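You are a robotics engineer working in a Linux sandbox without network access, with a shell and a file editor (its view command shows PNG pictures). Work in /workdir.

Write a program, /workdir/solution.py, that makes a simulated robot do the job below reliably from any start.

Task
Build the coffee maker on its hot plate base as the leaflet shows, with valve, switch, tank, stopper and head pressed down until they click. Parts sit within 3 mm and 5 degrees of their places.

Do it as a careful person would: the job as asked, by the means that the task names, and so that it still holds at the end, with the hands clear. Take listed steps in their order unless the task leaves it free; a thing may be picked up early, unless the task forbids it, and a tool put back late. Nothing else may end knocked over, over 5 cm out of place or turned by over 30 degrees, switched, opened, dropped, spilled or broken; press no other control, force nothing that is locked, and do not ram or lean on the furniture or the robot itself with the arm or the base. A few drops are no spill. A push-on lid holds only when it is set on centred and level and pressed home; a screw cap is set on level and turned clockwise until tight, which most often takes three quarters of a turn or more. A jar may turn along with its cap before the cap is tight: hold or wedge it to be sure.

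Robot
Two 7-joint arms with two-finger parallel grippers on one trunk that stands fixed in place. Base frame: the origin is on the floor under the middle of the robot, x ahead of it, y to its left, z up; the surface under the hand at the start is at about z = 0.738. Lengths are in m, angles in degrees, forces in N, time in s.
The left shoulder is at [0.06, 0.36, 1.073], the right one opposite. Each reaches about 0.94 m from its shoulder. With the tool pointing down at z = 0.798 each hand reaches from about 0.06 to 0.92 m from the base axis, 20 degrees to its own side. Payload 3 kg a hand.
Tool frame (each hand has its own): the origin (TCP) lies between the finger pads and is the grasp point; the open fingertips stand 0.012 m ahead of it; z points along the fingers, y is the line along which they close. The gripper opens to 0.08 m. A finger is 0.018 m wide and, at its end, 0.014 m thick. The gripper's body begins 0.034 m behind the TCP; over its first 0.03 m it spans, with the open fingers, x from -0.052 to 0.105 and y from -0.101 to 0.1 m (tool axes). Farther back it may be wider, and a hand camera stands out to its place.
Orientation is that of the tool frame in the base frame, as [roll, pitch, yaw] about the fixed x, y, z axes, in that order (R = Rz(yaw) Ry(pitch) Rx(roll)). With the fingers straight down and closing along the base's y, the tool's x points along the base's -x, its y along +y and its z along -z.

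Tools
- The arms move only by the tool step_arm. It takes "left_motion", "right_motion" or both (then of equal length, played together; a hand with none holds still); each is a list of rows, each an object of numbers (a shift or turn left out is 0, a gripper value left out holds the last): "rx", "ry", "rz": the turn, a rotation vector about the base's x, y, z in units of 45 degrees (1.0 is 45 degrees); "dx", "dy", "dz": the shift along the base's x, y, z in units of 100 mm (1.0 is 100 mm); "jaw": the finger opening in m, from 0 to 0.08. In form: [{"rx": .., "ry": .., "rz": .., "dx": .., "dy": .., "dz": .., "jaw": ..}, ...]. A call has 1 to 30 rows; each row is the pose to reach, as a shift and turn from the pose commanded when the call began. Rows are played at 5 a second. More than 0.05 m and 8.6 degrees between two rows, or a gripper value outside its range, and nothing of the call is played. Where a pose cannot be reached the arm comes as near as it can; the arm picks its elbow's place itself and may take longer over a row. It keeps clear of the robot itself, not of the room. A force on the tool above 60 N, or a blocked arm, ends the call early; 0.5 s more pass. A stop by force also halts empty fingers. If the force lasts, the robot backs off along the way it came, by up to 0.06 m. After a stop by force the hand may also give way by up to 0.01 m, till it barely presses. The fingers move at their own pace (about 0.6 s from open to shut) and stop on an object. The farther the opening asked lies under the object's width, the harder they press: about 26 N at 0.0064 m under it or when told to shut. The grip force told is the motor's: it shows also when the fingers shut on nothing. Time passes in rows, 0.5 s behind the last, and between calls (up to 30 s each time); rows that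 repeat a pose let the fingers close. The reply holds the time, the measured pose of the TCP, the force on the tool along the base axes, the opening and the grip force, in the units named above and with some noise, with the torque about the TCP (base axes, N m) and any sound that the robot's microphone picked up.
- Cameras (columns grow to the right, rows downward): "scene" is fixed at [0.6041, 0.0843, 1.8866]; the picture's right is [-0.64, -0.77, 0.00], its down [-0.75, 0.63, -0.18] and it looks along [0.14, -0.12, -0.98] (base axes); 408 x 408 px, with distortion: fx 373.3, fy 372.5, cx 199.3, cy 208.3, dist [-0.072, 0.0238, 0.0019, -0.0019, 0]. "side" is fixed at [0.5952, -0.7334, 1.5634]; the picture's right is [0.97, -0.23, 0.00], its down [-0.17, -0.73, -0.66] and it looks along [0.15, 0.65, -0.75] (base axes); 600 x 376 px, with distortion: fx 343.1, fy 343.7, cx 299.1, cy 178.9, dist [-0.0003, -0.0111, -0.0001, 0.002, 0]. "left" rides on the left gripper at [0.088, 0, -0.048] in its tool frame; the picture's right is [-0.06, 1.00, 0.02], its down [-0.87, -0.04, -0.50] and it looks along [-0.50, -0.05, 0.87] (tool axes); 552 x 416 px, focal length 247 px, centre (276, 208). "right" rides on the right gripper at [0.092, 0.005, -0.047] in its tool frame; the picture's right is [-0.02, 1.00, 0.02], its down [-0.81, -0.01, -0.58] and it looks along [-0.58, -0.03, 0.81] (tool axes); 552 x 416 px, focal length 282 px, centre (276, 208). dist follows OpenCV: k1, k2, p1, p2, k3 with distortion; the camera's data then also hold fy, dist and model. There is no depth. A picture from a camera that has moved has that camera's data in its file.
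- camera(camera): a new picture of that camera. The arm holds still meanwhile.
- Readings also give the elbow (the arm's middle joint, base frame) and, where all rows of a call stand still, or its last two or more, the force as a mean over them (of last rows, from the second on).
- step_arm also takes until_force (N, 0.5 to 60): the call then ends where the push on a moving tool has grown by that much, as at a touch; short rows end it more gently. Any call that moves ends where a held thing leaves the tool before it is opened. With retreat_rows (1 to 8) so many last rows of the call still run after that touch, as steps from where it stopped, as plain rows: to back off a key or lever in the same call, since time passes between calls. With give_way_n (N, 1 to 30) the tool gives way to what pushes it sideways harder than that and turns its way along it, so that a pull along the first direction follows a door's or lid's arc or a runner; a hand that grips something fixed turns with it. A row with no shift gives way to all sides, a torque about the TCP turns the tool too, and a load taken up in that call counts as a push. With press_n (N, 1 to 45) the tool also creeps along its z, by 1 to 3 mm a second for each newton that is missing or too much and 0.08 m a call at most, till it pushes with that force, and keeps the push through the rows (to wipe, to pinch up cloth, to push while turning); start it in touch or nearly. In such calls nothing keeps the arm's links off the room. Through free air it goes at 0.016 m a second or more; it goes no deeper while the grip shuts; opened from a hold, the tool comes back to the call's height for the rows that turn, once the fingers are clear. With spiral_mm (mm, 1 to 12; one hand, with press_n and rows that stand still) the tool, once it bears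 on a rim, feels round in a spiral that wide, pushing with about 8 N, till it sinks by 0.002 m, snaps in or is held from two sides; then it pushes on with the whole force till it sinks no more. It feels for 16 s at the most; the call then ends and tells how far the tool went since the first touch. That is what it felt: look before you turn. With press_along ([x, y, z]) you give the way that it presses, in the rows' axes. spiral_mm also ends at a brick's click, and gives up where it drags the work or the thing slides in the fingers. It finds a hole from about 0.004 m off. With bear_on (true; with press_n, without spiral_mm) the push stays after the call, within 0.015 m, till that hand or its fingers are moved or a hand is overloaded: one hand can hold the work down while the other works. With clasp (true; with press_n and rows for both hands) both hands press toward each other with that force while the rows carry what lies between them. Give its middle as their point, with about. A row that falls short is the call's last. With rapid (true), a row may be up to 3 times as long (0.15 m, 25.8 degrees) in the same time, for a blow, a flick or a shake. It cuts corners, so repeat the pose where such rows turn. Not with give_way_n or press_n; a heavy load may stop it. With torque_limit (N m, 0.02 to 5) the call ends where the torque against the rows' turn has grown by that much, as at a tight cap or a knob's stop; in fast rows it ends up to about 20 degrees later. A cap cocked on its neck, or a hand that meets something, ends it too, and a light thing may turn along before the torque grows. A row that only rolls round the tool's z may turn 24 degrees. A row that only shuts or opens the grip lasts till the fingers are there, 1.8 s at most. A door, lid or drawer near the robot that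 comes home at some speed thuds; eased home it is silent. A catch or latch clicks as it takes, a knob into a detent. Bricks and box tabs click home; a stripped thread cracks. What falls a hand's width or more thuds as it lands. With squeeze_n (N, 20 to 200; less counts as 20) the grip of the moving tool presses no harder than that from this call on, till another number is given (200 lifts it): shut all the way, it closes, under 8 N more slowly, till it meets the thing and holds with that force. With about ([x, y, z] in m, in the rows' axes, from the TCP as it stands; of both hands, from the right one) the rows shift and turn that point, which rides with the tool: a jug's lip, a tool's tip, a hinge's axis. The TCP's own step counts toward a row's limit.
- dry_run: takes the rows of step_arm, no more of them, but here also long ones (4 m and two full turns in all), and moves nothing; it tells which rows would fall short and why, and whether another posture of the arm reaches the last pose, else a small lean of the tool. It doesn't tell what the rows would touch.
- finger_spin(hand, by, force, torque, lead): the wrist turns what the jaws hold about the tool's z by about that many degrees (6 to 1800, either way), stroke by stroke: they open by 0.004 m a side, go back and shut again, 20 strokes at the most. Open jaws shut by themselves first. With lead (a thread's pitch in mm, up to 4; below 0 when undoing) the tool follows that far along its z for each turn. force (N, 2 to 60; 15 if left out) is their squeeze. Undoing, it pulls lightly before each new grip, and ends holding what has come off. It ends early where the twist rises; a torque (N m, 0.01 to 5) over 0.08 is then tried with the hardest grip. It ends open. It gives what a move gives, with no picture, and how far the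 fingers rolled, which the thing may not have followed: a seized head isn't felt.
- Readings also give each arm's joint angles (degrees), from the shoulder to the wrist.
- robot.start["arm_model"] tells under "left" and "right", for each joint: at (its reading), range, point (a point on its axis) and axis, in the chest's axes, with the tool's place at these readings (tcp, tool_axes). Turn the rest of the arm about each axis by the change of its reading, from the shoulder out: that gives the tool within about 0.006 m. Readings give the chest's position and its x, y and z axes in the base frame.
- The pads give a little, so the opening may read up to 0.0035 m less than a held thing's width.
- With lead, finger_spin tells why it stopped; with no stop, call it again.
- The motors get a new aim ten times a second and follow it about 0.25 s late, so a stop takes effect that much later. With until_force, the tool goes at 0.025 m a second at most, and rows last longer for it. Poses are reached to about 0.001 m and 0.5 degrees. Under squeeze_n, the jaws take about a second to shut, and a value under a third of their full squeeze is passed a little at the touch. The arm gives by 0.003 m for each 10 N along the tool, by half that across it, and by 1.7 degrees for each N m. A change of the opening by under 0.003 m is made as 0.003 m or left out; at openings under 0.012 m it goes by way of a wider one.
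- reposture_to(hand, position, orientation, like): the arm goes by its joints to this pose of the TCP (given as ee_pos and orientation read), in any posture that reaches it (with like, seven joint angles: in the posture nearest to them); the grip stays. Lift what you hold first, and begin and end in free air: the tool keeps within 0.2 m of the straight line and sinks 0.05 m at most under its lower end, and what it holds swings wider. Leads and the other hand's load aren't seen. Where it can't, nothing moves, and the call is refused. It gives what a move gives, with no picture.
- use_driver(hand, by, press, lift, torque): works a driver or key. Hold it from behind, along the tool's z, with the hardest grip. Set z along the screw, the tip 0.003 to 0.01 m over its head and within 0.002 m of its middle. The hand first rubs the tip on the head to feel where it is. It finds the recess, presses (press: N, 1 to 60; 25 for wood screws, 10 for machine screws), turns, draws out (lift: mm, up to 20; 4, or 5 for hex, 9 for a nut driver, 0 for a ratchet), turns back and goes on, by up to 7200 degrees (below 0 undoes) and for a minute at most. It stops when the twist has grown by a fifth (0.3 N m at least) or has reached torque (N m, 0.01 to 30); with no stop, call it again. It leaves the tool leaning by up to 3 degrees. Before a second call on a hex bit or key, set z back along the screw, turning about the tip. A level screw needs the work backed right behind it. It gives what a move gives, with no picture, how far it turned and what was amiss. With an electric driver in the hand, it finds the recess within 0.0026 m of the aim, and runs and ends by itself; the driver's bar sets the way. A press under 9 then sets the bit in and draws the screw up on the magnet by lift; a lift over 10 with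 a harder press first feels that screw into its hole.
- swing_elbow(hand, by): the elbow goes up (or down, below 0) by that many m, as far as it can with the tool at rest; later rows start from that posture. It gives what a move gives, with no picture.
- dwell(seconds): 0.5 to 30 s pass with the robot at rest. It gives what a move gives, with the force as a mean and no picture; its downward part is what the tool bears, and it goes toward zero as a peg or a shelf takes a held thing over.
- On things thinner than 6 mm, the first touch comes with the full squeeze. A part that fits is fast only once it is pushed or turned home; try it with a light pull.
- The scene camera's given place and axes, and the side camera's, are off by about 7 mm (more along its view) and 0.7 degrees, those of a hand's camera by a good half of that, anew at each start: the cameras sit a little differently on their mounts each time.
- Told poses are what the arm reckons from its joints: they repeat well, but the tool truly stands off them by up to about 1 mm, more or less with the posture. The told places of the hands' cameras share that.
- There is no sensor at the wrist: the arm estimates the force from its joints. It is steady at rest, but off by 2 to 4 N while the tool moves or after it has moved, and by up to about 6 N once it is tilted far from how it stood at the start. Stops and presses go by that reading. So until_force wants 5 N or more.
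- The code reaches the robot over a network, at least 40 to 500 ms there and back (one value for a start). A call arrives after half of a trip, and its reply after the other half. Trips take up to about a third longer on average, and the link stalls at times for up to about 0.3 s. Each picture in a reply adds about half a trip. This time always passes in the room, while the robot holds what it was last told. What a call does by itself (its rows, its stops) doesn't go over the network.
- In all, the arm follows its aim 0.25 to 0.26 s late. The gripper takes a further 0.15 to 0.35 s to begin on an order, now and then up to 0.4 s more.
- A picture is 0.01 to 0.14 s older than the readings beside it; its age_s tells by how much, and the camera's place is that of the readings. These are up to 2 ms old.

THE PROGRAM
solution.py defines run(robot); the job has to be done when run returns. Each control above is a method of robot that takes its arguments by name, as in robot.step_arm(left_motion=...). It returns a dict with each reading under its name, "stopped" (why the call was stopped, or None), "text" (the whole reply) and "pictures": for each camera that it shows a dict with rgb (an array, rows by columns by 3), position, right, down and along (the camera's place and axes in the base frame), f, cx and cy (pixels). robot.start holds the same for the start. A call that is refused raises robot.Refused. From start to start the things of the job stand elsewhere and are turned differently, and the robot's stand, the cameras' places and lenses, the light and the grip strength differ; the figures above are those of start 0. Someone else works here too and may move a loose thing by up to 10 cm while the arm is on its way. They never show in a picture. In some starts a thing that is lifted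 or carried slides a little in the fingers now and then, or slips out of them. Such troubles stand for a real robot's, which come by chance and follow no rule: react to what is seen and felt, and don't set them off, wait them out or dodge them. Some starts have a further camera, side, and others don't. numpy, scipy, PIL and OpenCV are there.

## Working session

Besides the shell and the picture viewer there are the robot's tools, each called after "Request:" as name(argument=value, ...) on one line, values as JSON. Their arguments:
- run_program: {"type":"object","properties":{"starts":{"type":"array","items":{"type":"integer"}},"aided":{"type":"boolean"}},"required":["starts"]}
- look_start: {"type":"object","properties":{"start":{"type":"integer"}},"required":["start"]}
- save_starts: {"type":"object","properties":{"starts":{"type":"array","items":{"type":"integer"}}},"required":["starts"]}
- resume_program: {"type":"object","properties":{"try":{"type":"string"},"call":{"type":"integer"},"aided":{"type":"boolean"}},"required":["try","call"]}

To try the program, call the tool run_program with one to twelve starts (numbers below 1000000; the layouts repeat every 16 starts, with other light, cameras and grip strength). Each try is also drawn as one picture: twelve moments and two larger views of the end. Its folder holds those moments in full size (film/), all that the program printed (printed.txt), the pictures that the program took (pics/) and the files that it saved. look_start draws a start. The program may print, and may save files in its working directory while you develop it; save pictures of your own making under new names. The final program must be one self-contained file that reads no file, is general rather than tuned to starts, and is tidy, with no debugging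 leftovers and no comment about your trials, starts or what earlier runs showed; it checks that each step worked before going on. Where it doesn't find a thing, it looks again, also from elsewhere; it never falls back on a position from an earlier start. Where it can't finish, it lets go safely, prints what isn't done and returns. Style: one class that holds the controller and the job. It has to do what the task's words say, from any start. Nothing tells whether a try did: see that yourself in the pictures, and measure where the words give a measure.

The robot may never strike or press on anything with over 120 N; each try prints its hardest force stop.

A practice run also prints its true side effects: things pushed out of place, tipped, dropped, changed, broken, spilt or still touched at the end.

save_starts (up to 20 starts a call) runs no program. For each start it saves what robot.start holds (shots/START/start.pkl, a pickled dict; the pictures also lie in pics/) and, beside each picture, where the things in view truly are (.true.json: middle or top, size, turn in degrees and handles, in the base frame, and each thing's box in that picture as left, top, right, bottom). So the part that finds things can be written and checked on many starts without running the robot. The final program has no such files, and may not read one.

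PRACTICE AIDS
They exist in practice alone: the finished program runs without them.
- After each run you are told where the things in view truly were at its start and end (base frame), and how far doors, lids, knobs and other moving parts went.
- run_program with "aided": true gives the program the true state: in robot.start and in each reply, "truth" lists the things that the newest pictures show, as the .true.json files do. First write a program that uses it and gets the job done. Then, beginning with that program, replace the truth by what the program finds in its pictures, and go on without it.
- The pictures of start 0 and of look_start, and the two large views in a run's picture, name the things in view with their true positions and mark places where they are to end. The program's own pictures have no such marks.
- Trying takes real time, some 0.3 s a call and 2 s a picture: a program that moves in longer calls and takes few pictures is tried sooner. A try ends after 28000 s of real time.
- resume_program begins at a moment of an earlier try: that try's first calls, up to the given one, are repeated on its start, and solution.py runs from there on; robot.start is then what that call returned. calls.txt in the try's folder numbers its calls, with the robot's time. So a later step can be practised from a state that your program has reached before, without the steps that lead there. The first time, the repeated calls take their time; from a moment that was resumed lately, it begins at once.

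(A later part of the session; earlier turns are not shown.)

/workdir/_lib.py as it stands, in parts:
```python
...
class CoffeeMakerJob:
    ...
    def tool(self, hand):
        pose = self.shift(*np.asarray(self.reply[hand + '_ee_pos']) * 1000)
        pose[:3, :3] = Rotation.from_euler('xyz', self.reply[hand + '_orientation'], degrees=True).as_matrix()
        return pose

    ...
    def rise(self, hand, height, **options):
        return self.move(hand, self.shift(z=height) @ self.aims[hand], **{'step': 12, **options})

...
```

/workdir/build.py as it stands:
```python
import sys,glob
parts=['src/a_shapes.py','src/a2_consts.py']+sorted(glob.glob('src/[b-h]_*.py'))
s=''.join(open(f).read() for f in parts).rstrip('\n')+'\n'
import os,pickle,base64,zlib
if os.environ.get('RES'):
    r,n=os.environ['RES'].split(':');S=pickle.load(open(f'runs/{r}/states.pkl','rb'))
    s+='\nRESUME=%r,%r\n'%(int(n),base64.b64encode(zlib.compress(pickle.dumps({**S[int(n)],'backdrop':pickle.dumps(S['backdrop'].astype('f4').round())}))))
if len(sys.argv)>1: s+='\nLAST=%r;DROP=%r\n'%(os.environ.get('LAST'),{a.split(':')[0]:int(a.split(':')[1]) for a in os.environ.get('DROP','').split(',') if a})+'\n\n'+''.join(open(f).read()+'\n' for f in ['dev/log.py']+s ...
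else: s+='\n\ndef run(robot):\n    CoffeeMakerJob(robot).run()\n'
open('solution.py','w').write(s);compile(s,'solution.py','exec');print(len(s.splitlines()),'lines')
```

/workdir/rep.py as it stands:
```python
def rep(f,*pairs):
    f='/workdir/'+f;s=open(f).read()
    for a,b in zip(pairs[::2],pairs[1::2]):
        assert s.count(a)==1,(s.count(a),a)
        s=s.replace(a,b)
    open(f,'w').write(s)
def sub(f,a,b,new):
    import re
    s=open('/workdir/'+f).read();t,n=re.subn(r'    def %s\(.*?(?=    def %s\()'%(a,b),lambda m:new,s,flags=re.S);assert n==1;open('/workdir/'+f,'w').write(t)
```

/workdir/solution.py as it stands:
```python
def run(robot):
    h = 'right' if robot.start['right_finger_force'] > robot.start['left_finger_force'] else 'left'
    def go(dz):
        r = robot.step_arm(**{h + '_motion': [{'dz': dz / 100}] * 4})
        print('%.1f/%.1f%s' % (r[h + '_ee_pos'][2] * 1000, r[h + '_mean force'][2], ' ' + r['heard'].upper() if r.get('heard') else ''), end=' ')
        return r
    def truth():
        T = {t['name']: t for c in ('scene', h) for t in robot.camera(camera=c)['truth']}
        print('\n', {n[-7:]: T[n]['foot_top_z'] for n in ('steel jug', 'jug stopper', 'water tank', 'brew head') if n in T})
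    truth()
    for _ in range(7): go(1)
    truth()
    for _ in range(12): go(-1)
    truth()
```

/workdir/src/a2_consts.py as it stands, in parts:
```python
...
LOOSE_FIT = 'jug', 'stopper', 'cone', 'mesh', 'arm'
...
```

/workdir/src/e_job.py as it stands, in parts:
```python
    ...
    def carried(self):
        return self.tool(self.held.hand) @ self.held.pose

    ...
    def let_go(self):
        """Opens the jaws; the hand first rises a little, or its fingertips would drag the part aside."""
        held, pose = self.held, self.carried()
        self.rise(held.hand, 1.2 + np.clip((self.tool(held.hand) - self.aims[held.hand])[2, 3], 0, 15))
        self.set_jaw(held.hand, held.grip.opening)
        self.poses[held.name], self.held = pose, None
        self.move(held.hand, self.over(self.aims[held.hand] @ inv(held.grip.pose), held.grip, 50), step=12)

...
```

```bash
cd /workdir && python3 - <<'E'
from rep import *
rep('src/e_job.py','''        """Opens the jaws; the hand first rises a little, or its fingertips would drag the part aside."""
        held, pose = self.held, self.carried()
        self.rise(held.hand, 1.2 + np.clip((self.tool(held.hand) - self.aims[held.hand])[2, 3], 0, 15))
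''','''        """Opens the jaws and draws the hand back.

        The hand first rises a little, or its fingertips would drag the part aside.  A part that has clicked
        into the machine needs none of that, and a weak catch would not stand it.
        """
        held, pose = self.held, self.carried()
        if held.name in LOOSE_FIT or not self.clicked:
            self.rise(held.hand, 1.2 + np.clip((self.tool(held.hand) - self.aims[held.hand])[2, 3], 0, 15))
''')
E
LAST=head python3 build.py dev/x3.py
```

```text
1938 lines
```

Request:
run_program(starts=[235,169,209], aided=true)

```text
start 235: the program ran to its end; ended at 559 s after 306 calls; force stops 0; side effects: none; picture: runs/076_start235/film.png
truly, at the start (base frame, m): hot plate base middle [0.742, 0.035, 0.762], turned -80.0 degrees; riser tube middle [0.871, 0.014, 0.847], turned -92.0 degrees; steel jug middle [0.808, -0.172, 0.789], turned -113.0 degrees; filter cone middle [0.588, -0.397, 0.771], turned -115.0 degrees; mesh filter middle [0.771, -0.354, 0.769], turned -109.0 degrees; spray arm middle [0.588, -0.121, 0.75], turned -89.0 degrees; top cover middle [0.664, 0.398, 0.755], turned -86.0 degrees; inlet valve middle [0.623, 0.213, 0.762], turned -92.0 degrees; rocker switch middle [0.717, -0.11, 0.756], turned -79.0 degrees; water tank middle [0.734, 0.223, 0.821], turned -106.0 degrees; jug stopper middle [0.677, -0.192, 0.753], turned -78.0 degrees; brew head middle [0.888, 0.368, 0.766], turned -73.0 degrees
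truly, at the end (base frame, m): hot plate base middle [0.743, 0.035, 0.762], turned -80.0 degrees; riser tube middle [0.731, 0.103, 0.862], turned -172.0 degrees; steel jug middle [0.753, -0.024, 0.826], turned -80.0 degrees; filter cone middle [0.588, -0.397, 0.771], turned -115.0 degrees; mesh filter middle [0.771, -0.354, 0.769], turned -109.0 degrees; spray arm middle [0.588, -0.121, 0.75], turned -89.0 degrees; top cover middle [0.664, 0.398, 0.755], turned -86.0 degrees; inlet valve middle [0.696, 0.097, 0.777], turned -37.0 degrees; rocker switch middle [0.702, -0.059, 0.774], turned -80.0 degrees; water tank middle [0.731, 0.103, 0.855], turned -80.0 degrees; jug stopper middle [0.75, -0.004, 0.877], turned -99.0 degrees; brew head middle [0.743, 0.037, 0.95], turned -80.0 degrees
Not done: cone, mesh, arm, cover

start 169: the program ran to its end; ended at 641 s after 311 calls; force stops 0; side effects: none; picture: runs/076_start169/film.png
truly, at the start (base frame, m): hot plate base middle [0.652, 0.119, 0.756], turned -75.0 degrees; riser tube middle [0.859, 0.141, 0.837], turned -82.0 degrees; steel jug middle [0.789, -0.099, 0.781], turned -67.0 degrees; filter cone middle [0.782, -0.247, 0.764], turned -48.0 degrees; mesh filter middle [0.667, -0.274, 0.762], turned -68.0 degrees; spray arm middle [0.609, -0.122, 0.744], turned -83.0 degrees; top cover middle [0.597, 0.47, 0.749], turned -92.0 degrees; inlet valve middle [0.579, 0.291, 0.755], turned -82.0 degrees; rocker switch middle [0.731, 0.005, 0.75], turned -83.0 degrees; water tank middle [0.689, 0.294, 0.812], turned -95.0 degrees; jug stopper middle [0.711, -0.16, 0.747], turned -85.0 degrees; brew head middle [0.832, 0.499, 0.759], turned -84.0 degrees
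truly, at the end (base frame, m): hot plate base middle [0.653, 0.119, 0.756], turned -75.0 degrees; riser tube middle [0.636, 0.182, 0.851], turned -156.0 degrees; steel jug middle [0.667, 0.062, 0.816], turned -76.0 degrees; filter cone middle [0.782, -0.247, 0.764], turned -48.0 degrees; mesh filter middle [0.667, -0.274, 0.762], turned -68.0 degrees; spray arm middle [0.609, -0.122, 0.744], turned -83.0 degrees; top cover middle [0.597, 0.47, 0.749], turned -92.0 degrees; inlet valve middle [0.603, 0.174, 0.77], turned -97.0 degrees; rocker switch middle [0.621, 0.027, 0.767], turned -75.0 degrees; water tank middle [0.636, 0.183, 0.845], turned -75.0 degrees; jug stopper middle [0.662, 0.081, 0.865], turned 144.0 degrees; brew head middle [0.652, 0.121, 0.935], turned -75.0 degrees
Not done: cone, mesh, arm, cover

start 209: the program ran to its end; ended at 508 s after 263 calls; force stops 0; side effects: none; picture: runs/076_start209/film.png
truly, at the start (base frame, m): hot plate base middle [0.701, 0.149, 0.76], turned -69.0 degrees; riser tube middle [0.877, 0.175, 0.842], turned -82.0 degrees; steel jug middle [0.801, -0.027, 0.786], turned -68.0 degrees; filter cone middle [0.817, -0.235, 0.768], turned -110.0 degrees; mesh filter middle [0.697, -0.259, 0.766], turned -92.0 degrees; spray arm middle [0.624, -0.059, 0.748], turned -78.0 degrees; top cover middle [0.618, 0.512, 0.753], turned -56.0 degrees; inlet valve middle [0.597, 0.327, 0.759], turned -82.0 degrees; rocker switch middle [0.696, -0.015, 0.754], turned -73.0 degrees; water tank middle [0.756, 0.354, 0.817], turned -77.0 degrees; jug stopper middle [0.717, -0.13, 0.752], turned -88.0 degrees; brew head middle [0.828, 0.538, 0.763], turned -90.0 degrees
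truly, at the end (base frame, m): hot plate base middle [0.702, 0.15, 0.76], turned -69.0 degrees; riser tube middle [0.679, 0.212, 0.856], turned -136.0 degrees; steel jug middle [0.722, 0.095, 0.821], turned -67.0 degrees; filter cone middle [0.817, -0.235, 0.768], turned -110.0 degrees; mesh filter middle [0.697, -0.259, 0.766], turned -92.0 degrees; spray arm middle [0.624, -0.059, 0.748], turned -78.0 degrees; top cover middle [0.618, 0.512, 0.753], turned -56.0 degrees; inlet valve middle [0.646, 0.199, 0.774], turned -61.0 degrees; rocker switch middle [0.68, 0.053, 0.772], turned -69.0 degrees; water tank middle [0.679, 0.212, 0.85], turned -69.0 degrees; jug stopper middle [0.714, 0.113, 0.871], turned 40.0 degrees; brew head middle [0.701, 0.151, 0.941], turned -69.0 degrees
Not done: cone, mesh, arm, cover
```

```bash
cd /workdir && for s in 235 169 209; do echo == $s; grep -A3 "'snap'" runs/076_start$s/log.txt | grep "#" | sed -E 's/ q [-0-9 ]*//; s/step //' | cut -c1-110 | awk '{print}' | grep -v " 50.0\]" ; grep -E "review|TROUBLE" runs/076_start$s/log.txt | grep "^>" | cut -c1-120; done
```

```text
== 235
  #65 r 7 [-0.9 -0.4 -5.0]  -> [701.0 -59.0 793.0] F [-3.5 -4.3 25.5] w18.0 g37{'heard': 'snap'}
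  #66 r 6 [2.7 1.4 13.4]  -> [701.1 -59.0 793.0] F [1.2 -1.9 3.8] w18.0 g37
  #67 r 3 [0.0 0.0 0.0]  -> [701.1 -59.4 792.3] F [1.1 -2.3 2.7] w28.9 g0
  #95 r 7 [-0.7 -0.7 -5.0]  -> [695.2 95.9 790.8] F [1.3 -3.4 10.7] w13.6 g38{'heard': 'snap'}
  #96 r 5 [1.3 1.2 5.9]  -> [695.3 96.0 790.8] F [2.0 -5.6 2.8] w13.6 g37
  #97 r 3 [0.0 0.0 0.0]  -> [694.7 96.3 790.9] F [1.3 -3.1 1.6] w24.8 g0
  #160 l 7 [-0.9 0.3 -5.0]  -> [692.2 96.0 930.2] F [1.4 1.6 12.9] w65.3 g37{'heard': 'snap'}
  #161 l 5 [1.6 -0.6 8.6]  -> [692.4 96.0 930.3] F [-0.4 2.2 0.9] w65.3 g37
  #162 l 3 [0.0 0.0 0.0]  -> [692.3 96.0 930.3] F [2.9 0.5 -0.6] w75.5 g0
  #220 r 7 [-1.0 -0.5 -5.0]  -> [749.0 -4.1 891.0] F [0.9 -2.6 29.0] w22.4 g36{'heard': 'snap'}
  #221 r 7 [3.0 1.6 18.5]  -> [749.7 -3.9 891.3] F [1.5 -2.1 4.4] w22.4 g36
  #222 r 3 [0.0 0.0 1.5]  -> [749.0 -4.1 891.6] F [2.2 -2.4 1.2] w22.4 g36
  #223 r 3 [0.0 0.0 0.0]  -> [749.0 -4.1 891.7] F [2.1 -2.4 2.2] w32.6 g0
  #271 l 7 [-0.7 0.6 -5.0]  -> [738.2 60.2 953.7] F [1.9 1.8 23.1] w6.8 g33{'heard': 'snap'}
  #272 l 6 [1.9 -1.3 13.7]  -> [738.2 60.3 953.7] F [1.0 0.4 2.5] w6.8 g33
  #273 l 3 [0.0 0.0 0.0]  -> [738.4 60.3 953.8] F [1.4 -0.2 1.4] w17.0 g0
> 72 review switch [0.0 -0.2 0.8 0.2 0.0 -0.5] true [-0.1 0.1 0.3 0.0 0.0] True
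> 102 review valve [0.2 -0.1 -0.3 0.1 -0.1 -0.1] true [-0.6 0.3 0.3 0.0 0.0] True
> 130 review tube [-0.6 -0.8 -0.2 0.6 -1.4 -0.1] true [-2.9 -1.6 -0.1 2.0 0.0] False
> 167 review tank [-0.1 0.3 0.7 0.2 0.0 -0.2] true [-0.6 0.1 0.2 0.0 0.0] True
> 197 review jug [-1.1 -0.2 -0.1 0.4 -0.0 -0.3] true [-1.6 -1.2 0.3 0.0 0.0] False
> 228 review stopper [-0.1 -0.1 -0.2 0.1 0.2 -0.2] true [-1.7 -1.7 -0.2 0.0 0.0] True
> 247 review stopper [-0.0 -0.0 0.1 0.0 0.2 -0.2] true [-1.3 0.3 -0.2 0.0 0.0] True
> 278 review head [-0.0 0.1 -0.1 0.1 -0.2 -0.2] true [-0.7 0.5 0.5 0.0 0.0] True
> 284 review jug [-1.3 1.3 -0.5 0.5 0.3 0.3] true [-0.3 0.6 0.3 0.0 -1.0] False
> 303 review jug [-0.8 -0.4 -0.5 -0.3 0.2 0.3] true [-0.5 -0.4 0.3 0.0 0.0] False
== 169
  #88 l 7 [-1.2 0.9 -5.0]  -> [620.7 26.6 785.9] F [-4.0 4.5 43.9] w16.9 g49{'heard': 'snap'}
  #89 l 8 [5.1 -3.5 23.4]  -> [621.1 26.5 785.8] F [-0.2 0.0 0.9] w16.9 g49
  #90 l 3 [0.0 0.0 0.0]  -> [621.0 26.4 785.8] F [0.2 -0.3 0.8] w28.1 g0
  #117 r 10 [0.0 0.0 -14.0] {'until_force': 6} -> [600.5 174.3 783.8] F [-0.4 0.6 1.4] w13.0 g49{'stopped': 'T
  #118 r 3 [0.0 0.0 -0.0]  -> [600.5 174.3 783.8] F [-0.6 -0.0 1.0] w13.0 g49
  #119 r 3 [0.0 0.0 0.0]  -> [600.3 173.9 783.6] F [-0.9 -0.0 0.5] w23.9 g0
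  #183 l 7 [-0.5 0.2 -5.0]  -> [671.4 191.6 909.4] F [-5.1 3.3 24.4] w62.6 g49{'heard': 'snap'}
  #184 l 6 [1.8 -0.7 13.7]  -> [671.6 191.6 909.4] F [-2.0 2.2 -0.1] w62.6 g50
  #185 l 3 [0.0 0.0 0.0]  -> [672.0 190.5 909.4] F [-0.5 0.2 -0.8] w72.5 g0
  #244 r 7 [-0.8 -0.5 -5.0]  -> [661.3 82.9 882.9] F [-1.7 -0.1 27.1] w21.1 g49{'heard': 'snap'}
  #245 r 7 [2.8 1.9 18.5]  -> [661.8 83.2 883.1] F [0.7 0.0 0.2] w21.1 g49
  #246 r 3 [0.0 0.0 1.4]  -> [661.2 83.0 883.3] F [-0.2 -0.3 -2.4] w21.1 g49
  #247 r 3 [0.0 0.0 0.0]  -> [661.4 83.0 884.3] F [-0.1 -0.4 -1.5] w31.1 g0
  #276 l 7 [-0.7 0.3 -5.0]  -> [646.6 142.2 937.8] F [0.4 0.2 22.9] w6.7 g27{'heard': 'snap'}
  #277 l 6 [2.0 -0.7 13.3]  -> [646.6 142.3 937.9] F [0.1 -1.6 0.5] w6.7 g27
  #278 l 3 [0.0 0.0 0.0]  -> [646.6 142.1 937.8] F [-0.3 -1.2 2.3] w16.6 g0
> 95 review switch [0.2 0.1 0.4 0.1 -0.1 0.1] true [0.5 -0.1 -0.1 0.0 0.0] True
> 124 review valve [-0.7 -0.1 -0.5 -0.0 -0.0 -0.4] true [-0.9 -0.0 0.0 1.0 0.0] True
> 152 review tube [0.4 -0.5 0.0 0.4 -0.0 0.0] true [-0.2 -1.1 -0.1 0.0 0.0] False
> 190 review tank [-0.2 0.4 1.0 0.1 0.0 0.2] true [-1.2 0.3 0.9 0.0 0.0] True
> 220 review jug [0.1 -0.3 -0.0 0.1 -0.1 0.1] true [0.4 -1.0 -0.5 0.0 0.0] False
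> 252 review stopper [0.1 0.0 -1.0 -0.3 0.1 -0.0] true [-0.2 -1.8 -0.4 0.0 0.0] True
> 283 review head [0.3 0.2 0.8 0.0 -0.3 -0.1] true [-1.0 -0.3 0.9 0.0 0.0] True
> 289 review jug [-1.9 0.0 -0.7 0.6 0.7 1.1] true [0.2 -1.9 -0.5 0.0 0.0] False
> 308 review jug [0.6 -0.4 -0.7 -0.1 -0.0 -0.1] true [1.4 -1.2 -0.5 0.0 -1.0] False
== 209
  #65 l 7 [-0.7 0.4 -5.0]  -> [679.8 53.2 790.0] F [-1.1 0.8 15.6] w17.3 g45{'heard': 'snap'}
  #66 l 5 [1.4 -0.7 8.4]  -> [679.9 53.2 790.0] F [0.6 -0.7 2.2] w17.3 g45
  #67 l 3 [0.0 0.0 0.0]  -> [680.0 54.3 789.6] F [0.6 -1.3 1.0] w28.1 g0
  #96 l 7 [-1.1 0.6 -5.0]  -> [645.0 199.7 785.8] F [0.8 -2.3 18.1] w13.2 g45{'heard': 'snap'}
  #97 l 6 [3.6 -1.3 11.6]  -> [645.2 199.7 785.9] F [0.7 -0.6 -0.3] w13.2 g45
  #98 l 3 [0.0 0.0 0.0]  -> [645.2 199.7 785.9] F [1.2 -0.8 -0.7] w23.2 g0
  #157 l 9 [0.0 0.0 -34.9] {'until_force': 6} -> [713.8 224.9 914.2] F [-1.2 0.4 -1.2] w63.2 g45{'stopped': 'T
  #158 l 3 [0.0 0.0 -0.0]  -> [713.8 224.7 914.3] F [-1.2 0.1 -1.9] w63.2 g45
  #159 l 3 [0.0 0.0 0.0]  -> [713.8 224.7 914.3] F [-0.3 -0.0 -1.7] w73.2 g0
  #215 r 7 [-0.8 -0.4 -5.0]  -> [715.0 112.2 884.9] F [3.6 0.6 24.4] w21.6 g43{'heard': 'snap'}
  #216 r 7 [2.7 1.6 18.5]  -> [715.3 112.4 885.0] F [0.9 0.0 1.2] w21.6 g43
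  #217 r 3 [0.0 0.0 1.3]  -> [715.5 112.4 885.2] F [2.0 0.0 -3.0] w21.6 g43
  #218 r 3 [0.0 0.0 0.0]  -> [715.4 112.6 886.0] F [2.8 -0.6 -1.6] w31.6 g0
  #247 l 7 [-0.8 0.3 -5.0]  -> [693.4 172.7 944.5] F [1.1 0.9 21.4] w6.7 g24{'heard': 'snap'}
  #248 l 6 [2.2 -0.6 13.3]  -> [693.4 172.8 944.6] F [0.7 -0.5 -0.1] w6.7 g25
  #249 l 3 [0.0 0.0 0.0]  -> [693.4 172.6 944.6] F [0.5 -0.5 1.2] w16.5 g0
> 72 review switch [0.0 -0.2 0.8 -0.0 -0.2 -0.7] true [-0.8 -0.2 0.8 0.0 0.0] True
> 103 review valve [-0.3 -0.1 -0.3 0.3 -0.1 -0.4] true [0.4 -0.2 -0.2 0.0 0.0] True
> 129 review tube [-0.0 -0.2 -1.0 -0.2 0.2 -0.3] true [1.1 0.4 -0.5 0.0 0.0] False
> 164 review tank [0.0 0.3 -0.1 0.4 -0.1 -0.2] true [-0.1 0.9 0.5 0.0 0.0] True
> 192 review jug [0.2 -0.8 -0.1 0.4 -0.3 2.3] true [0.3 -1.0 -0.4 0.0 2.0] False
> 223 review stopper [-0.1 0.3 -0.8 -0.1 0.2 -0.3] true [0.3 -2.1 -0.1 0.0 0.0] True
> 254 review head [0.2 -0.0 -0.4 0.2 -0.1 0.0] true [-0.1 -0.4 0.2 0.0 0.0] True
> 260 review jug [0.0 -1.3 -0.4 -0.3 0.2 2.3] true [0.3 -1.0 -0.4 0.0 2.0] False
```

```bash
cd /workdir && python3 build.py && awk 'length>120' solution.py; md5sum solution.py
```

```text
1843 lines
177d1db1cd63887b683072c03bbd9f66  solution.py
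```

Request:
run_program(starts=[246,247,248,249,250,251,252,253,254,255,256,257])

```text
start 246: the program ran to its end; ended at 824 s after 389 calls; force stops 0; side effects: none; picture: runs/077_start246/film.png
truly, at the start (base frame, m): hot plate base middle [0.682, 0.007, 0.758], turned -96.0 degrees; riser tube middle [0.867, 0.001, 0.841], turned -91.0 degrees; steel jug middle [0.638, -0.368, 0.784], turned 73.0 degrees; filter cone middle [0.827, -0.184, 0.767], turned -84.0 degrees; mesh filter middle [0.767, -0.366, 0.765], turned -88.0 degrees; spray arm middle [0.599, -0.207, 0.746], turned -98.0 degrees; top cover middle [0.695, 0.386, 0.752], turned -80.0 degrees; inlet valve middle [0.614, 0.194, 0.758], turned -91.0 degrees; rocker switch middle [0.699, -0.159, 0.753], turned -127.0 degrees; water tank middle [0.761, 0.169, 0.816], turned -86.0 degrees; jug stopper middle [0.711, -0.242, 0.75], turned -119.0 degrees; brew head middle [0.902, 0.381, 0.762], turned -88.0 degrees
truly, at the end (base frame, m): hot plate base middle [0.681, 0.005, 0.758], turned -94.0 degrees; riser tube middle [0.686, 0.072, 0.856], turned -128.0 degrees; steel jug middle [0.676, -0.052, 0.82], turned -95.0 degrees; filter cone middle [0.678, -0.033, 0.916], turned -163.0 degrees; mesh filter middle [0.678, -0.033, 0.918], turned -95.0 degrees; spray arm middle [0.682, 0.017, 0.953], turned -95.0 degrees; top cover middle [0.681, 0.007, 0.97], turned -95.0 degrees; inlet valve middle [0.651, 0.075, 0.772], turned -65.0 degrees; rocker switch middle [0.619, -0.073, 0.77], turned -95.0 degrees; water tank middle [0.686, 0.072, 0.849], turned -94.0 degrees; jug stopper middle [0.678, -0.033, 0.87], turned -34.0 degrees; brew head middle [0.681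, 0.007, 0.941], turned -95.0 degrees
The coffee maker is built.

start 247: the program ran to its end; ended at 816 s after 427 calls; force stops 1, the hardest at 60 N; side effects: none; picture: runs/077_start247/film.png
truly, at the start (base frame, m): hot plate base middle [0.72, 0.078, 0.752], turned -95.0 degrees; riser tube middle [0.865, 0.077, 0.835], turned -87.0 degrees; steel jug middle [0.812, -0.32, 0.778], turned 169.0 degrees; filter cone middle [0.646, -0.327, 0.761], turned -74.0 degrees; mesh filter middle [0.854, -0.143, 0.759], turned -53.0 degrees; spray arm middle [0.615, -0.134, 0.74], turned -111.0 degrees; top cover middle [0.627, 0.434, 0.746], turned -61.0 degrees; inlet valve middle [0.599, 0.251, 0.752], turned -87.0 degrees; rocker switch middle [0.582, 0.008, 0.747], turned -76.0 degrees; water tank middle [0.724, 0.257, 0.81], turned -89.0 degrees; jug stopper middle [0.728, -0.187, 0.744], turned -94.0 degrees; brew head middle [0.819, 0.474, 0.756], turned -88.0 degrees
truly, at the end (base frame, m): hot plate base middle [0.72, 0.078, 0.752], turned -96.0 degrees; riser tube middle [0.727, 0.144, 0.849], turned -49.0 degrees; steel jug middle [0.714, 0.02, 0.814], turned -95.0 degrees; filter cone middle [0.717, 0.04, 0.908], turned 176.0 degrees; mesh filter middle [0.717, 0.04, 0.91], turned -96.0 degrees; spray arm middle [0.721, 0.089, 0.945], turned -96.0 degrees; top cover middle [0.72, 0.08, 0.963], turned -96.0 degrees; inlet valve middle [0.692, 0.147, 0.766], turned -92.0 degrees; rocker switch middle [0.658, 0.001, 0.764], turned -95.0 degrees; water tank middle [0.727, 0.144, 0.842], turned -96.0 degrees; jug stopper middle [0.716, 0.04, 0.863], turned -54.0 degrees; brew head middle [0.72, 0.079, 0.933], turned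 -96.0 degrees
cover: the cover is not where it was
The coffee maker is built.

start 248: the program ran to its end; ended at 726 s after 426 calls; force stops 0; side effects: none; picture: runs/077_start248/film.png
truly, at the start (base frame, m): hot plate base middle [0.7, 0.09, 0.764], turned -89.0 degrees; riser tube middle [0.862, 0.118, 0.849], turned -85.0 degrees; steel jug middle [0.795, -0.136, 0.791], turned -102.0 degrees; filter cone middle [0.905, -0.25, 0.773], turned -122.0 degrees; mesh filter middle [0.686, -0.322, 0.771], turned -65.0 degrees; spray arm middle [0.607, -0.13, 0.752], turned -93.0 degrees; top cover middle [0.588, 0.45, 0.757], turned -87.0 degrees; inlet valve middle [0.592, 0.285, 0.764], turned -85.0 degrees; rocker switch middle [0.702, -0.095, 0.758], turned -70.0 degrees; water tank middle [0.81, 0.28, 0.823], turned -103.0 degrees; jug stopper middle [0.706, -0.174, 0.756], turned -63.0 degrees; brew head middle [0.799, 0.48, 0.768], turned -109.0 degrees
truly, at the end (base frame, m): hot plate base middle [0.699, 0.089, 0.764], turned -88.0 degrees; riser tube middle [0.697, 0.158, 0.864], turned -144.0 degrees; steel jug middle [0.701, 0.029, 0.828], turned -88.0 degrees; filter cone middle [0.699, 0.05, 0.925], turned -134.0 degrees; mesh filter middle [0.699, 0.05, 0.927], turned -89.0 degrees; spray arm middle [0.698, 0.102, 0.963], turned -89.0 degrees; top cover middle [0.698, 0.09, 0.981], turned -89.0 degrees; inlet valve middle [0.661, 0.156, 0.779], turned -83.0 degrees; rocker switch middle [0.645, 0.003, 0.776], turned -89.0 degrees; water tank middle [0.697, 0.157, 0.857], turned -88.0 degrees; jug stopper middle [0.7, 0.049, 0.878], turned 44.0 degrees; brew head middle [0.698, 0.091, 0.951], turned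 -89.0 degrees
The coffee maker is built.

start 249: the program ran to its end; ended at 760 s after 321 calls; force stops 0; side effects: none; picture: runs/077_start249/film.png
truly, at the start (base frame, m): hot plate base middle [0.652, 0.119, 0.756], turned -75.0 degrees; riser tube middle [0.859, 0.141, 0.837], turned -82.0 degrees; steel jug middle [0.789, -0.099, 0.781], turned -67.0 degrees; filter cone middle [0.782, -0.247, 0.764], turned -48.0 degrees; mesh filter middle [0.667, -0.274, 0.762], turned -68.0 degrees; spray arm middle [0.609, -0.122, 0.744], turned -83.0 degrees; top cover middle [0.597, 0.47, 0.749], turned -92.0 degrees; inlet valve middle [0.579, 0.291, 0.755], turned -82.0 degrees; rocker switch middle [0.731, 0.005, 0.75], turned -83.0 degrees; water tank middle [0.689, 0.294, 0.812], turned -95.0 degrees; jug stopper middle [0.711, -0.16, 0.747], turned -85.0 degrees; brew head middle [0.832, 0.499, 0.759], turned -84.0 degrees
truly, at the end (base frame, m): hot plate base middle [0.652, 0.119, 0.756], turned -75.0 degrees; riser tube middle [0.859, 0.141, 0.837], turned -82.0 degrees; steel jug middle [0.778, -0.399, 0.781], turned -67.0 degrees; filter cone middle [0.782, -0.247, 0.764], turned -48.0 degrees; mesh filter middle [0.667, -0.274, 0.762], turned -68.0 degrees; spray arm middle [0.609, -0.122, 0.744], turned -83.0 degrees; top cover middle [0.597, 0.47, 0.749], turned -92.0 degrees; inlet valve middle [0.579, 0.291, 0.755], turned -82.0 degrees; rocker switch middle [0.803, 0.016, 0.745], turned -81.0 degrees; water tank middle [0.689, 0.294, 0.812], turned -95.0 degrees; jug stopper middle [0.711, -0.16, 0.747], turned -85.0 degrees; brew head middle [0.832, 0.499, 0.759], turned -84.0 degrees
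switch: the switch is not where it was
switch: the grasp missed
switch: the grasp missed
switch: the grasp missed
switch: the grasp missed
switch: the grasp missed
switch: the grasp missed
switch: the grasp missed
switch: the grasp missed
Not done: switch, valve, tube, tank, jug, stopper, head, cone, mesh, arm, cover

start 250: the program ran to its end; ended at 801 s after 376 calls; force stops 1, the hardest at 60 N; side effects: none; picture: runs/077_start250/film.png
truly, at the start (base frame, m): hot plate base middle [0.651, 0.054, 0.755], turned -90.0 degrees; riser tube middle [0.857, 0.046, 0.839], turned -89.0 degrees; steel jug middle [0.776, -0.159, 0.782], turned -79.0 degrees; filter cone middle [0.761, -0.333, 0.764], turned -75.0 degrees; mesh filter middle [0.619, -0.365, 0.762], turned -122.0 degrees; spray arm middle [0.578, -0.161, 0.743], turned -96.0 degrees; top cover middle [0.638, 0.444, 0.748], turned -92.0 degrees; inlet valve middle [0.599, 0.231, 0.755], turned -89.0 degrees; rocker switch middle [0.625, -0.11, 0.749], turned -105.0 degrees; water tank middle [0.746, 0.216, 0.813], turned -84.0 degrees; jug stopper middle [0.672, -0.2, 0.747], turned -72.0 degrees; brew head middle [0.806, 0.463, 0.759], turned -90.0 degrees
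truly, at the end (base frame, m): hot plate base middle [0.651, 0.054, 0.755], turned -90.0 degrees; riser tube middle [0.651, 0.122, 0.854], turned -150.0 degrees; steel jug middle [0.651, -0.006, 0.818], turned -90.0 degrees; filter cone middle [0.651, 0.015, 0.914], turned -45.0 degrees; mesh filter middle [0.651, 0.014, 0.916], turned -89.0 degrees; spray arm middle [0.651, 0.066, 0.952], turned -89.0 degrees; top cover middle [0.651, 0.055, 0.969], turned -89.0 degrees; inlet valve middle [0.615, 0.121, 0.77], turned -74.0 degrees; rocker switch middle [0.596, -0.03, 0.767], turned -90.0 degrees; water tank middle [0.651, 0.122, 0.847], turned -90.0 degrees; jug stopper middle [0.651, 0.014, 0.868], turned 18.0 degrees; brew head middle [0.651, 0.056, 0.94], turned -89.0 degrees
The coffee maker is built.

start 251: the program ran to its end; ended at 720 s after 388 calls; force stops 0; side effects: none; picture: runs/077_start251/film.png
truly, at the start (base frame, m): hot plate base middle [0.742, 0.036, 0.762], turned -80.0 degrees; riser tube middle [0.871, 0.014, 0.847], turned -92.0 degrees; steel jug middle [0.808, -0.172, 0.789], turned -113.0 degrees; filter cone middle [0.588, -0.397, 0.771], turned -115.0 degrees; mesh filter middle [0.772, -0.354, 0.769], turned -109.0 degrees; spray arm middle [0.588, -0.121, 0.75], turned -89.0 degrees; top cover middle [0.664, 0.398, 0.755], turned -86.0 degrees; inlet valve middle [0.623, 0.213, 0.762], turned -92.0 degrees; rocker switch middle [0.717, -0.109, 0.756], turned -79.0 degrees; water tank middle [0.734, 0.223, 0.821], turned -106.0 degrees; jug stopper middle [0.677, -0.192, 0.753], turned -78.0 degrees; brew head middle [0.888, 0.368, 0.766], turned -73.0 degrees
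truly, at the end (base frame, m): hot plate base middle [0.742, 0.035, 0.762], turned -80.0 degrees; riser tube middle [0.73, 0.103, 0.862], turned -173.0 degrees; steel jug middle [0.753, -0.024, 0.826], turned -80.0 degrees; filter cone middle [0.749, -0.003, 0.924], turned 150.0 degrees; mesh filter middle [0.75, -0.003, 0.926], turned -80.0 degrees; spray arm middle [0.74, 0.047, 0.962], turned -80.0 degrees; top cover middle [0.742, 0.037, 0.98], turned -80.0 degrees; inlet valve middle [0.695, 0.097, 0.777], turned -38.0 degrees; rocker switch middle [0.701, -0.059, 0.774], turned -80.0 degrees; water tank middle [0.73, 0.103, 0.855], turned -80.0 degrees; jug stopper middle [0.749, -0.004, 0.877], turned -99.0 degrees; brew head middle [0.742, 0.037, 0.95], turned -80.0 degrees
The coffee maker is built.

start 252: the program ran to its end; ended at 757 s after 408 calls; force stops 0; side effects: none; picture: runs/077_start252/film.png
truly, at the start (base frame, m): hot plate base middle [0.748, 0.018, 0.752], turned -102.0 degrees; riser tube middle [0.88, 0.041, 0.838], turned -89.0 degrees; steel jug middle [0.811, -0.203, 0.779], turned -94.0 degrees; filter cone middle [0.783, -0.335, 0.761], turned -95.0 degrees; mesh filter middle [0.644, -0.38, 0.759], turned -66.0 degrees; spray arm middle [0.594, -0.217, 0.74], turned -83.0 degrees; top cover middle [0.722, 0.46, 0.745], turned -87.0 degrees; inlet valve middle [0.624, 0.228, 0.752], turned -89.0 degrees; rocker switch middle [0.605, 0.009, 0.746], turned -89.0 degrees; water tank middle [0.81, 0.179, 0.812], turned -96.0 degrees; jug stopper middle [0.667, -0.251, 0.744], turned -82.0 degrees; brew head middle [0.908, 0.381, 0.756], turned -97.0 degrees; leaflet middle [1.004, -0.256, 0.859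], turned -96.0 degrees
truly, at the end (base frame, m): hot plate base middle [0.747, 0.019, 0.752], turned -103.0 degrees; riser tube middle [0.762, 0.086, 0.853], turned -58.0 degrees; steel jug middle [0.734, -0.04, 0.816], turned -103.0 degrees; filter cone middle [0.739, -0.02, 0.915], turned -46.0 degrees; mesh filter middle [0.739, -0.02, 0.917], turned -103.0 degrees; spray arm middle [0.75, 0.031, 0.953], turned -103.0 degrees; top cover middle [0.747, 0.02, 0.971], turned -103.0 degrees; inlet valve middle [0.727, 0.094, 0.768], turned 77.0 degrees; rocker switch middle [0.673, -0.053, 0.764], turned -102.0 degrees; water tank middle [0.762, 0.086, 0.846], turned -102.0 degrees; jug stopper middle [0.739, -0.021, 0.867], turned 25.0 degrees; brew head middle [0.747, 0.02, 0.941], turned -103.0 degrees
The coffee maker is built.

start 253: the program ran to its end; ended at 1052 s after 660 calls; force stops 0; side effects: none; picture: runs/077_start253/film.png
truly, at the start (base frame, m): hot plate base middle [0.698, 0.102, 0.756], turned -103.0 degrees; riser tube middle [0.849, 0.106, 0.838], turned -84.0 degrees; steel jug middle [0.821, -0.3, 0.782], turned -9.0 degrees; filter cone middle [0.767, -0.114, 0.764], turned -70.0 degrees; mesh filter middle [0.632, -0.321, 0.762], turned -108.0 degrees; spray arm middle [0.59, -0.127, 0.744], turned -85.0 degrees; top cover middle [0.599, 0.434, 0.749], turned -81.0 degrees; inlet valve middle [0.576, 0.269, 0.756], turned -84.0 degrees; rocker switch middle [0.643, -0.086, 0.75], turned -87.0 degrees; water tank middle [0.752, 0.26, 0.813], turned -98.0 degrees; jug stopper middle [0.663, -0.153, 0.748], turned -72.0 degrees; brew head middle [0.768, 0.478, 0.759], turned -76.0 degrees
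truly, at the end (base frame, m): hot plate base middle [0.697, 0.103, 0.756], turned -103.0 degrees; riser tube middle [0.712, 0.167, 0.852], turned -37.0 degrees; steel jug middle [0.684, 0.047, 0.817], turned -103.0 degrees; filter cone middle [0.688, 0.066, 0.911], turned -126.0 degrees; mesh filter middle [0.687, 0.067, 0.913], turned -105.0 degrees; spray arm middle [0.699, 0.114, 0.948], turned -103.0 degrees; top cover middle [0.697, 0.104, 0.965], turned -103.0 degrees; inlet valve middle [0.678, 0.175, 0.77], turned 82.0 degrees; rocker switch middle [0.626, 0.035, 0.768], turned -102.0 degrees; water tank middle [0.712, 0.167, 0.845], turned -103.0 degrees; jug stopper middle [0.688, 0.066, 0.866], turned 5.0 degrees; brew head middle [0.698, 0.104, 0.936], turned -103.0 degrees
arm: it does not slip in
arm: it does not slip in
The coffee maker is built.

start 254: the program ran to its end; ended at 988 s after 546 calls; force stops 0; side effects: none; picture: runs/077_start254/film.png
truly, at the start (base frame, m): hot plate base middle [0.658, 0.182, 0.753], turned -74.0 degrees; riser tube middle [0.842, 0.238, 0.837], turned -77.0 degrees; steel jug middle [0.841, 0.008, 0.779], turned -52.0 degrees; filter cone middle [0.827, -0.153, 0.761], turned -63.0 degrees; mesh filter middle [0.687, -0.197, 0.759], turned -97.0 degrees; spray arm middle [0.645, -0.037, 0.74], turned -101.0 degrees; top cover middle [0.546, 0.558, 0.746], turned -94.0 degrees; inlet valve middle [0.551, 0.364, 0.752], turned -77.0 degrees; rocker switch middle [0.722, 0.054, 0.747], turned -118.0 degrees; water tank middle [0.685, 0.371, 0.811], turned -76.0 degrees; jug stopper middle [0.712, -0.047, 0.744], turned -92.0 degrees; brew head middle [0.799, 0.522, 0.756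], turned -77.0 degrees
truly, at the end (base frame, m): hot plate base middle [0.658, 0.181, 0.753], turned -72.0 degrees; riser tube middle [0.637, 0.245, 0.852], turned -151.0 degrees; steel jug middle [0.676, 0.123, 0.816], turned -72.0 degrees; filter cone middle [0.671, 0.144, 0.913], turned -89.0 degrees; mesh filter middle [0.671, 0.144, 0.915], turned -72.0 degrees; spray arm middle [0.655, 0.192, 0.951], turned -72.0 degrees; top cover middle [0.658, 0.182, 0.969], turned -72.0 degrees; inlet valve middle [0.603, 0.235, 0.767], turned -59.0 degrees; rocker switch middle [0.63, 0.083, 0.765], turned -72.0 degrees; water tank middle [0.637, 0.246, 0.845], turned -72.0 degrees; jug stopper middle [0.67, 0.142, 0.867], turned 16.0 degrees; brew head middle [0.658, 0.182, 0.939], turned -72.0 degrees
The coffee maker is built.

start 255: the program ran to its end; ended at 706 s after 387 calls; force stops 0; side effects: none; picture: runs/077_start255/film.png
truly, at the start (base frame, m): hot plate base middle [0.738, -0.037, 0.76], turned -68.0 degrees; riser tube middle [0.892, -0.026, 0.841], turned -94.0 degrees; steel jug middle [0.787, -0.232, 0.785], turned -93.0 degrees; filter cone middle [0.734, -0.427, 0.768], turned -88.0 degrees; mesh filter middle [0.602, -0.372, 0.766], turned -102.0 degrees; spray arm middle [0.607, -0.218, 0.748], turned -104.0 degrees; top cover middle [0.73, 0.404, 0.753], turned -90.0 degrees; inlet valve middle [0.65, 0.18, 0.759], turned -94.0 degrees; rocker switch middle [0.619, -0.12, 0.754], turned -77.0 degrees; water tank middle [0.806, 0.146, 0.816], turned -122.0 degrees; jug stopper middle [0.689, -0.276, 0.751], turned -116.0 degrees; brew head middle [0.917, 0.325, 0.763], turned -94.0 degrees
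truly, at the end (base frame, m): hot plate base middle [0.738, -0.038, 0.76], turned -68.0 degrees; riser tube middle [0.714, 0.023, 0.855], turned -10.0 degrees; steel jug middle [0.758, -0.091, 0.82], turned -69.0 degrees; filter cone middle [0.752, -0.073, 0.913], turned -36.0 degrees; mesh filter middle [0.752, -0.073, 0.915], turned -68.0 degrees; spray arm middle [0.734, -0.028, 0.95], turned -68.0 degrees; top cover middle [0.737, -0.037, 0.967], turned -68.0 degrees; rocker switch middle [0.718, -0.133, 0.771], turned -68.0 degrees; water tank middle [0.714, 0.023, 0.848], turned -68.0 degrees; jug stopper middle [0.751, -0.073, 0.869], turned -34.0 degrees; brew head middle [0.737, -0.036, 0.938], turned -68.0 degrees
The coffee maker is built.

start 256: the program ran to its end; ended at 735 s after 413 calls; force stops 0; side effects: none; picture: runs/077_start256/film.png
truly, at the start (base frame, m): hot plate base middle [0.697, -0.018, 0.758], turned -119.0 degrees; riser tube middle [0.888, -0.022, 0.838], turned -94.0 degrees; steel jug middle [0.799, -0.245, 0.783], turned -102.0 degrees; filter cone middle [0.679, -0.442, 0.766], turned -107.0 degrees; mesh filter middle [0.793, -0.402, 0.764], turned -62.0 degrees; spray arm middle [0.595, -0.197, 0.746], turned -93.0 degrees; top cover middle [0.684, 0.353, 0.751], turned -107.0 degrees; inlet valve middle [0.646, 0.185, 0.757], turned -94.0 degrees; rocker switch middle [0.741, -0.187, 0.752], turned -115.0 degrees; water tank middle [0.813, 0.187, 0.813], turned -71.0 degrees; jug stopper middle [0.67, -0.276, 0.749], turned -114.0 degrees; brew head middle [0.862, 0.366, 0.761], turned -83.0 degrees
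truly, at the end (base frame, m): hot plate base middle [0.696, -0.019, 0.758], turned -118.0 degrees; riser tube middle [0.727, 0.038, 0.852], turned -17.0 degrees; steel jug middle [0.67, -0.068, 0.818], turned -119.0 degrees; filter cone middle [0.679, -0.052, 0.91], turned -106.0 degrees; mesh filter middle [0.679, -0.052, 0.912], turned -118.0 degrees; spray arm middle [0.702, -0.009, 0.946], turned -118.0 degrees; top cover middle [0.697, -0.018, 0.963], turned -118.0 degrees; rocker switch middle [0.611, -0.065, 0.769], turned -119.0 degrees; water tank middle [0.727, 0.038, 0.845], turned -118.0 degrees; jug stopper middle [0.679, -0.052, 0.866], turned -116.0 degrees; brew head middle [0.697, -0.018, 0.935], turned -118.0 degrees
The coffee maker is built.

start 257: the program ran to its end; ended at 1027 s after 470 calls; force stops 0; side effects: none; picture: runs/077_start257/film.png
truly, at the start (base frame, m): hot plate base middle [0.701, 0.149, 0.76], turned -69.0 degrees; riser tube middle [0.877, 0.175, 0.842], turned -82.0 degrees; steel jug middle [0.801, -0.027, 0.786], turned -68.0 degrees; filter cone middle [0.817, -0.235, 0.768], turned -110.0 degrees; mesh filter middle [0.697, -0.259, 0.766], turned -92.0 degrees; spray arm middle [0.624, -0.059, 0.748], turned -78.0 degrees; top cover middle [0.618, 0.512, 0.753], turned -56.0 degrees; inlet valve middle [0.597, 0.327, 0.759], turned -82.0 degrees; rocker switch middle [0.696, -0.015, 0.754], turned -73.0 degrees; water tank middle [0.756, 0.354, 0.817], turned -77.0 degrees; jug stopper middle [0.717, -0.13, 0.752], turned -88.0 degrees; brew head middle [0.828, 0.538, 0.763], turned -90.0 degrees
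truly, at the end (base frame, m): hot plate base middle [0.701, 0.149, 0.76], turned -69.0 degrees; riser tube middle [0.677, 0.211, 0.856], turned -135.0 degrees; steel jug middle [0.722, 0.095, 0.821], turned -70.0 degrees; filter cone middle [0.715, 0.114, 0.916], turned -42.0 degrees; mesh filter middle [0.715, 0.113, 0.918], turned -69.0 degrees; spray arm middle [0.697, 0.16, 0.953], turned -69.0 degrees; top cover middle [0.701, 0.15, 0.97], turned -69.0 degrees; rocker switch middle [0.679, 0.053, 0.772], turned -68.0 degrees; water tank middle [0.677, 0.211, 0.85], turned -69.0 degrees; jug stopper middle [0.715, 0.113, 0.871], turned 37.0 degrees; brew head middle [0.7, 0.15, 0.941], turned -69.0 degrees
The coffee maker is built.
```

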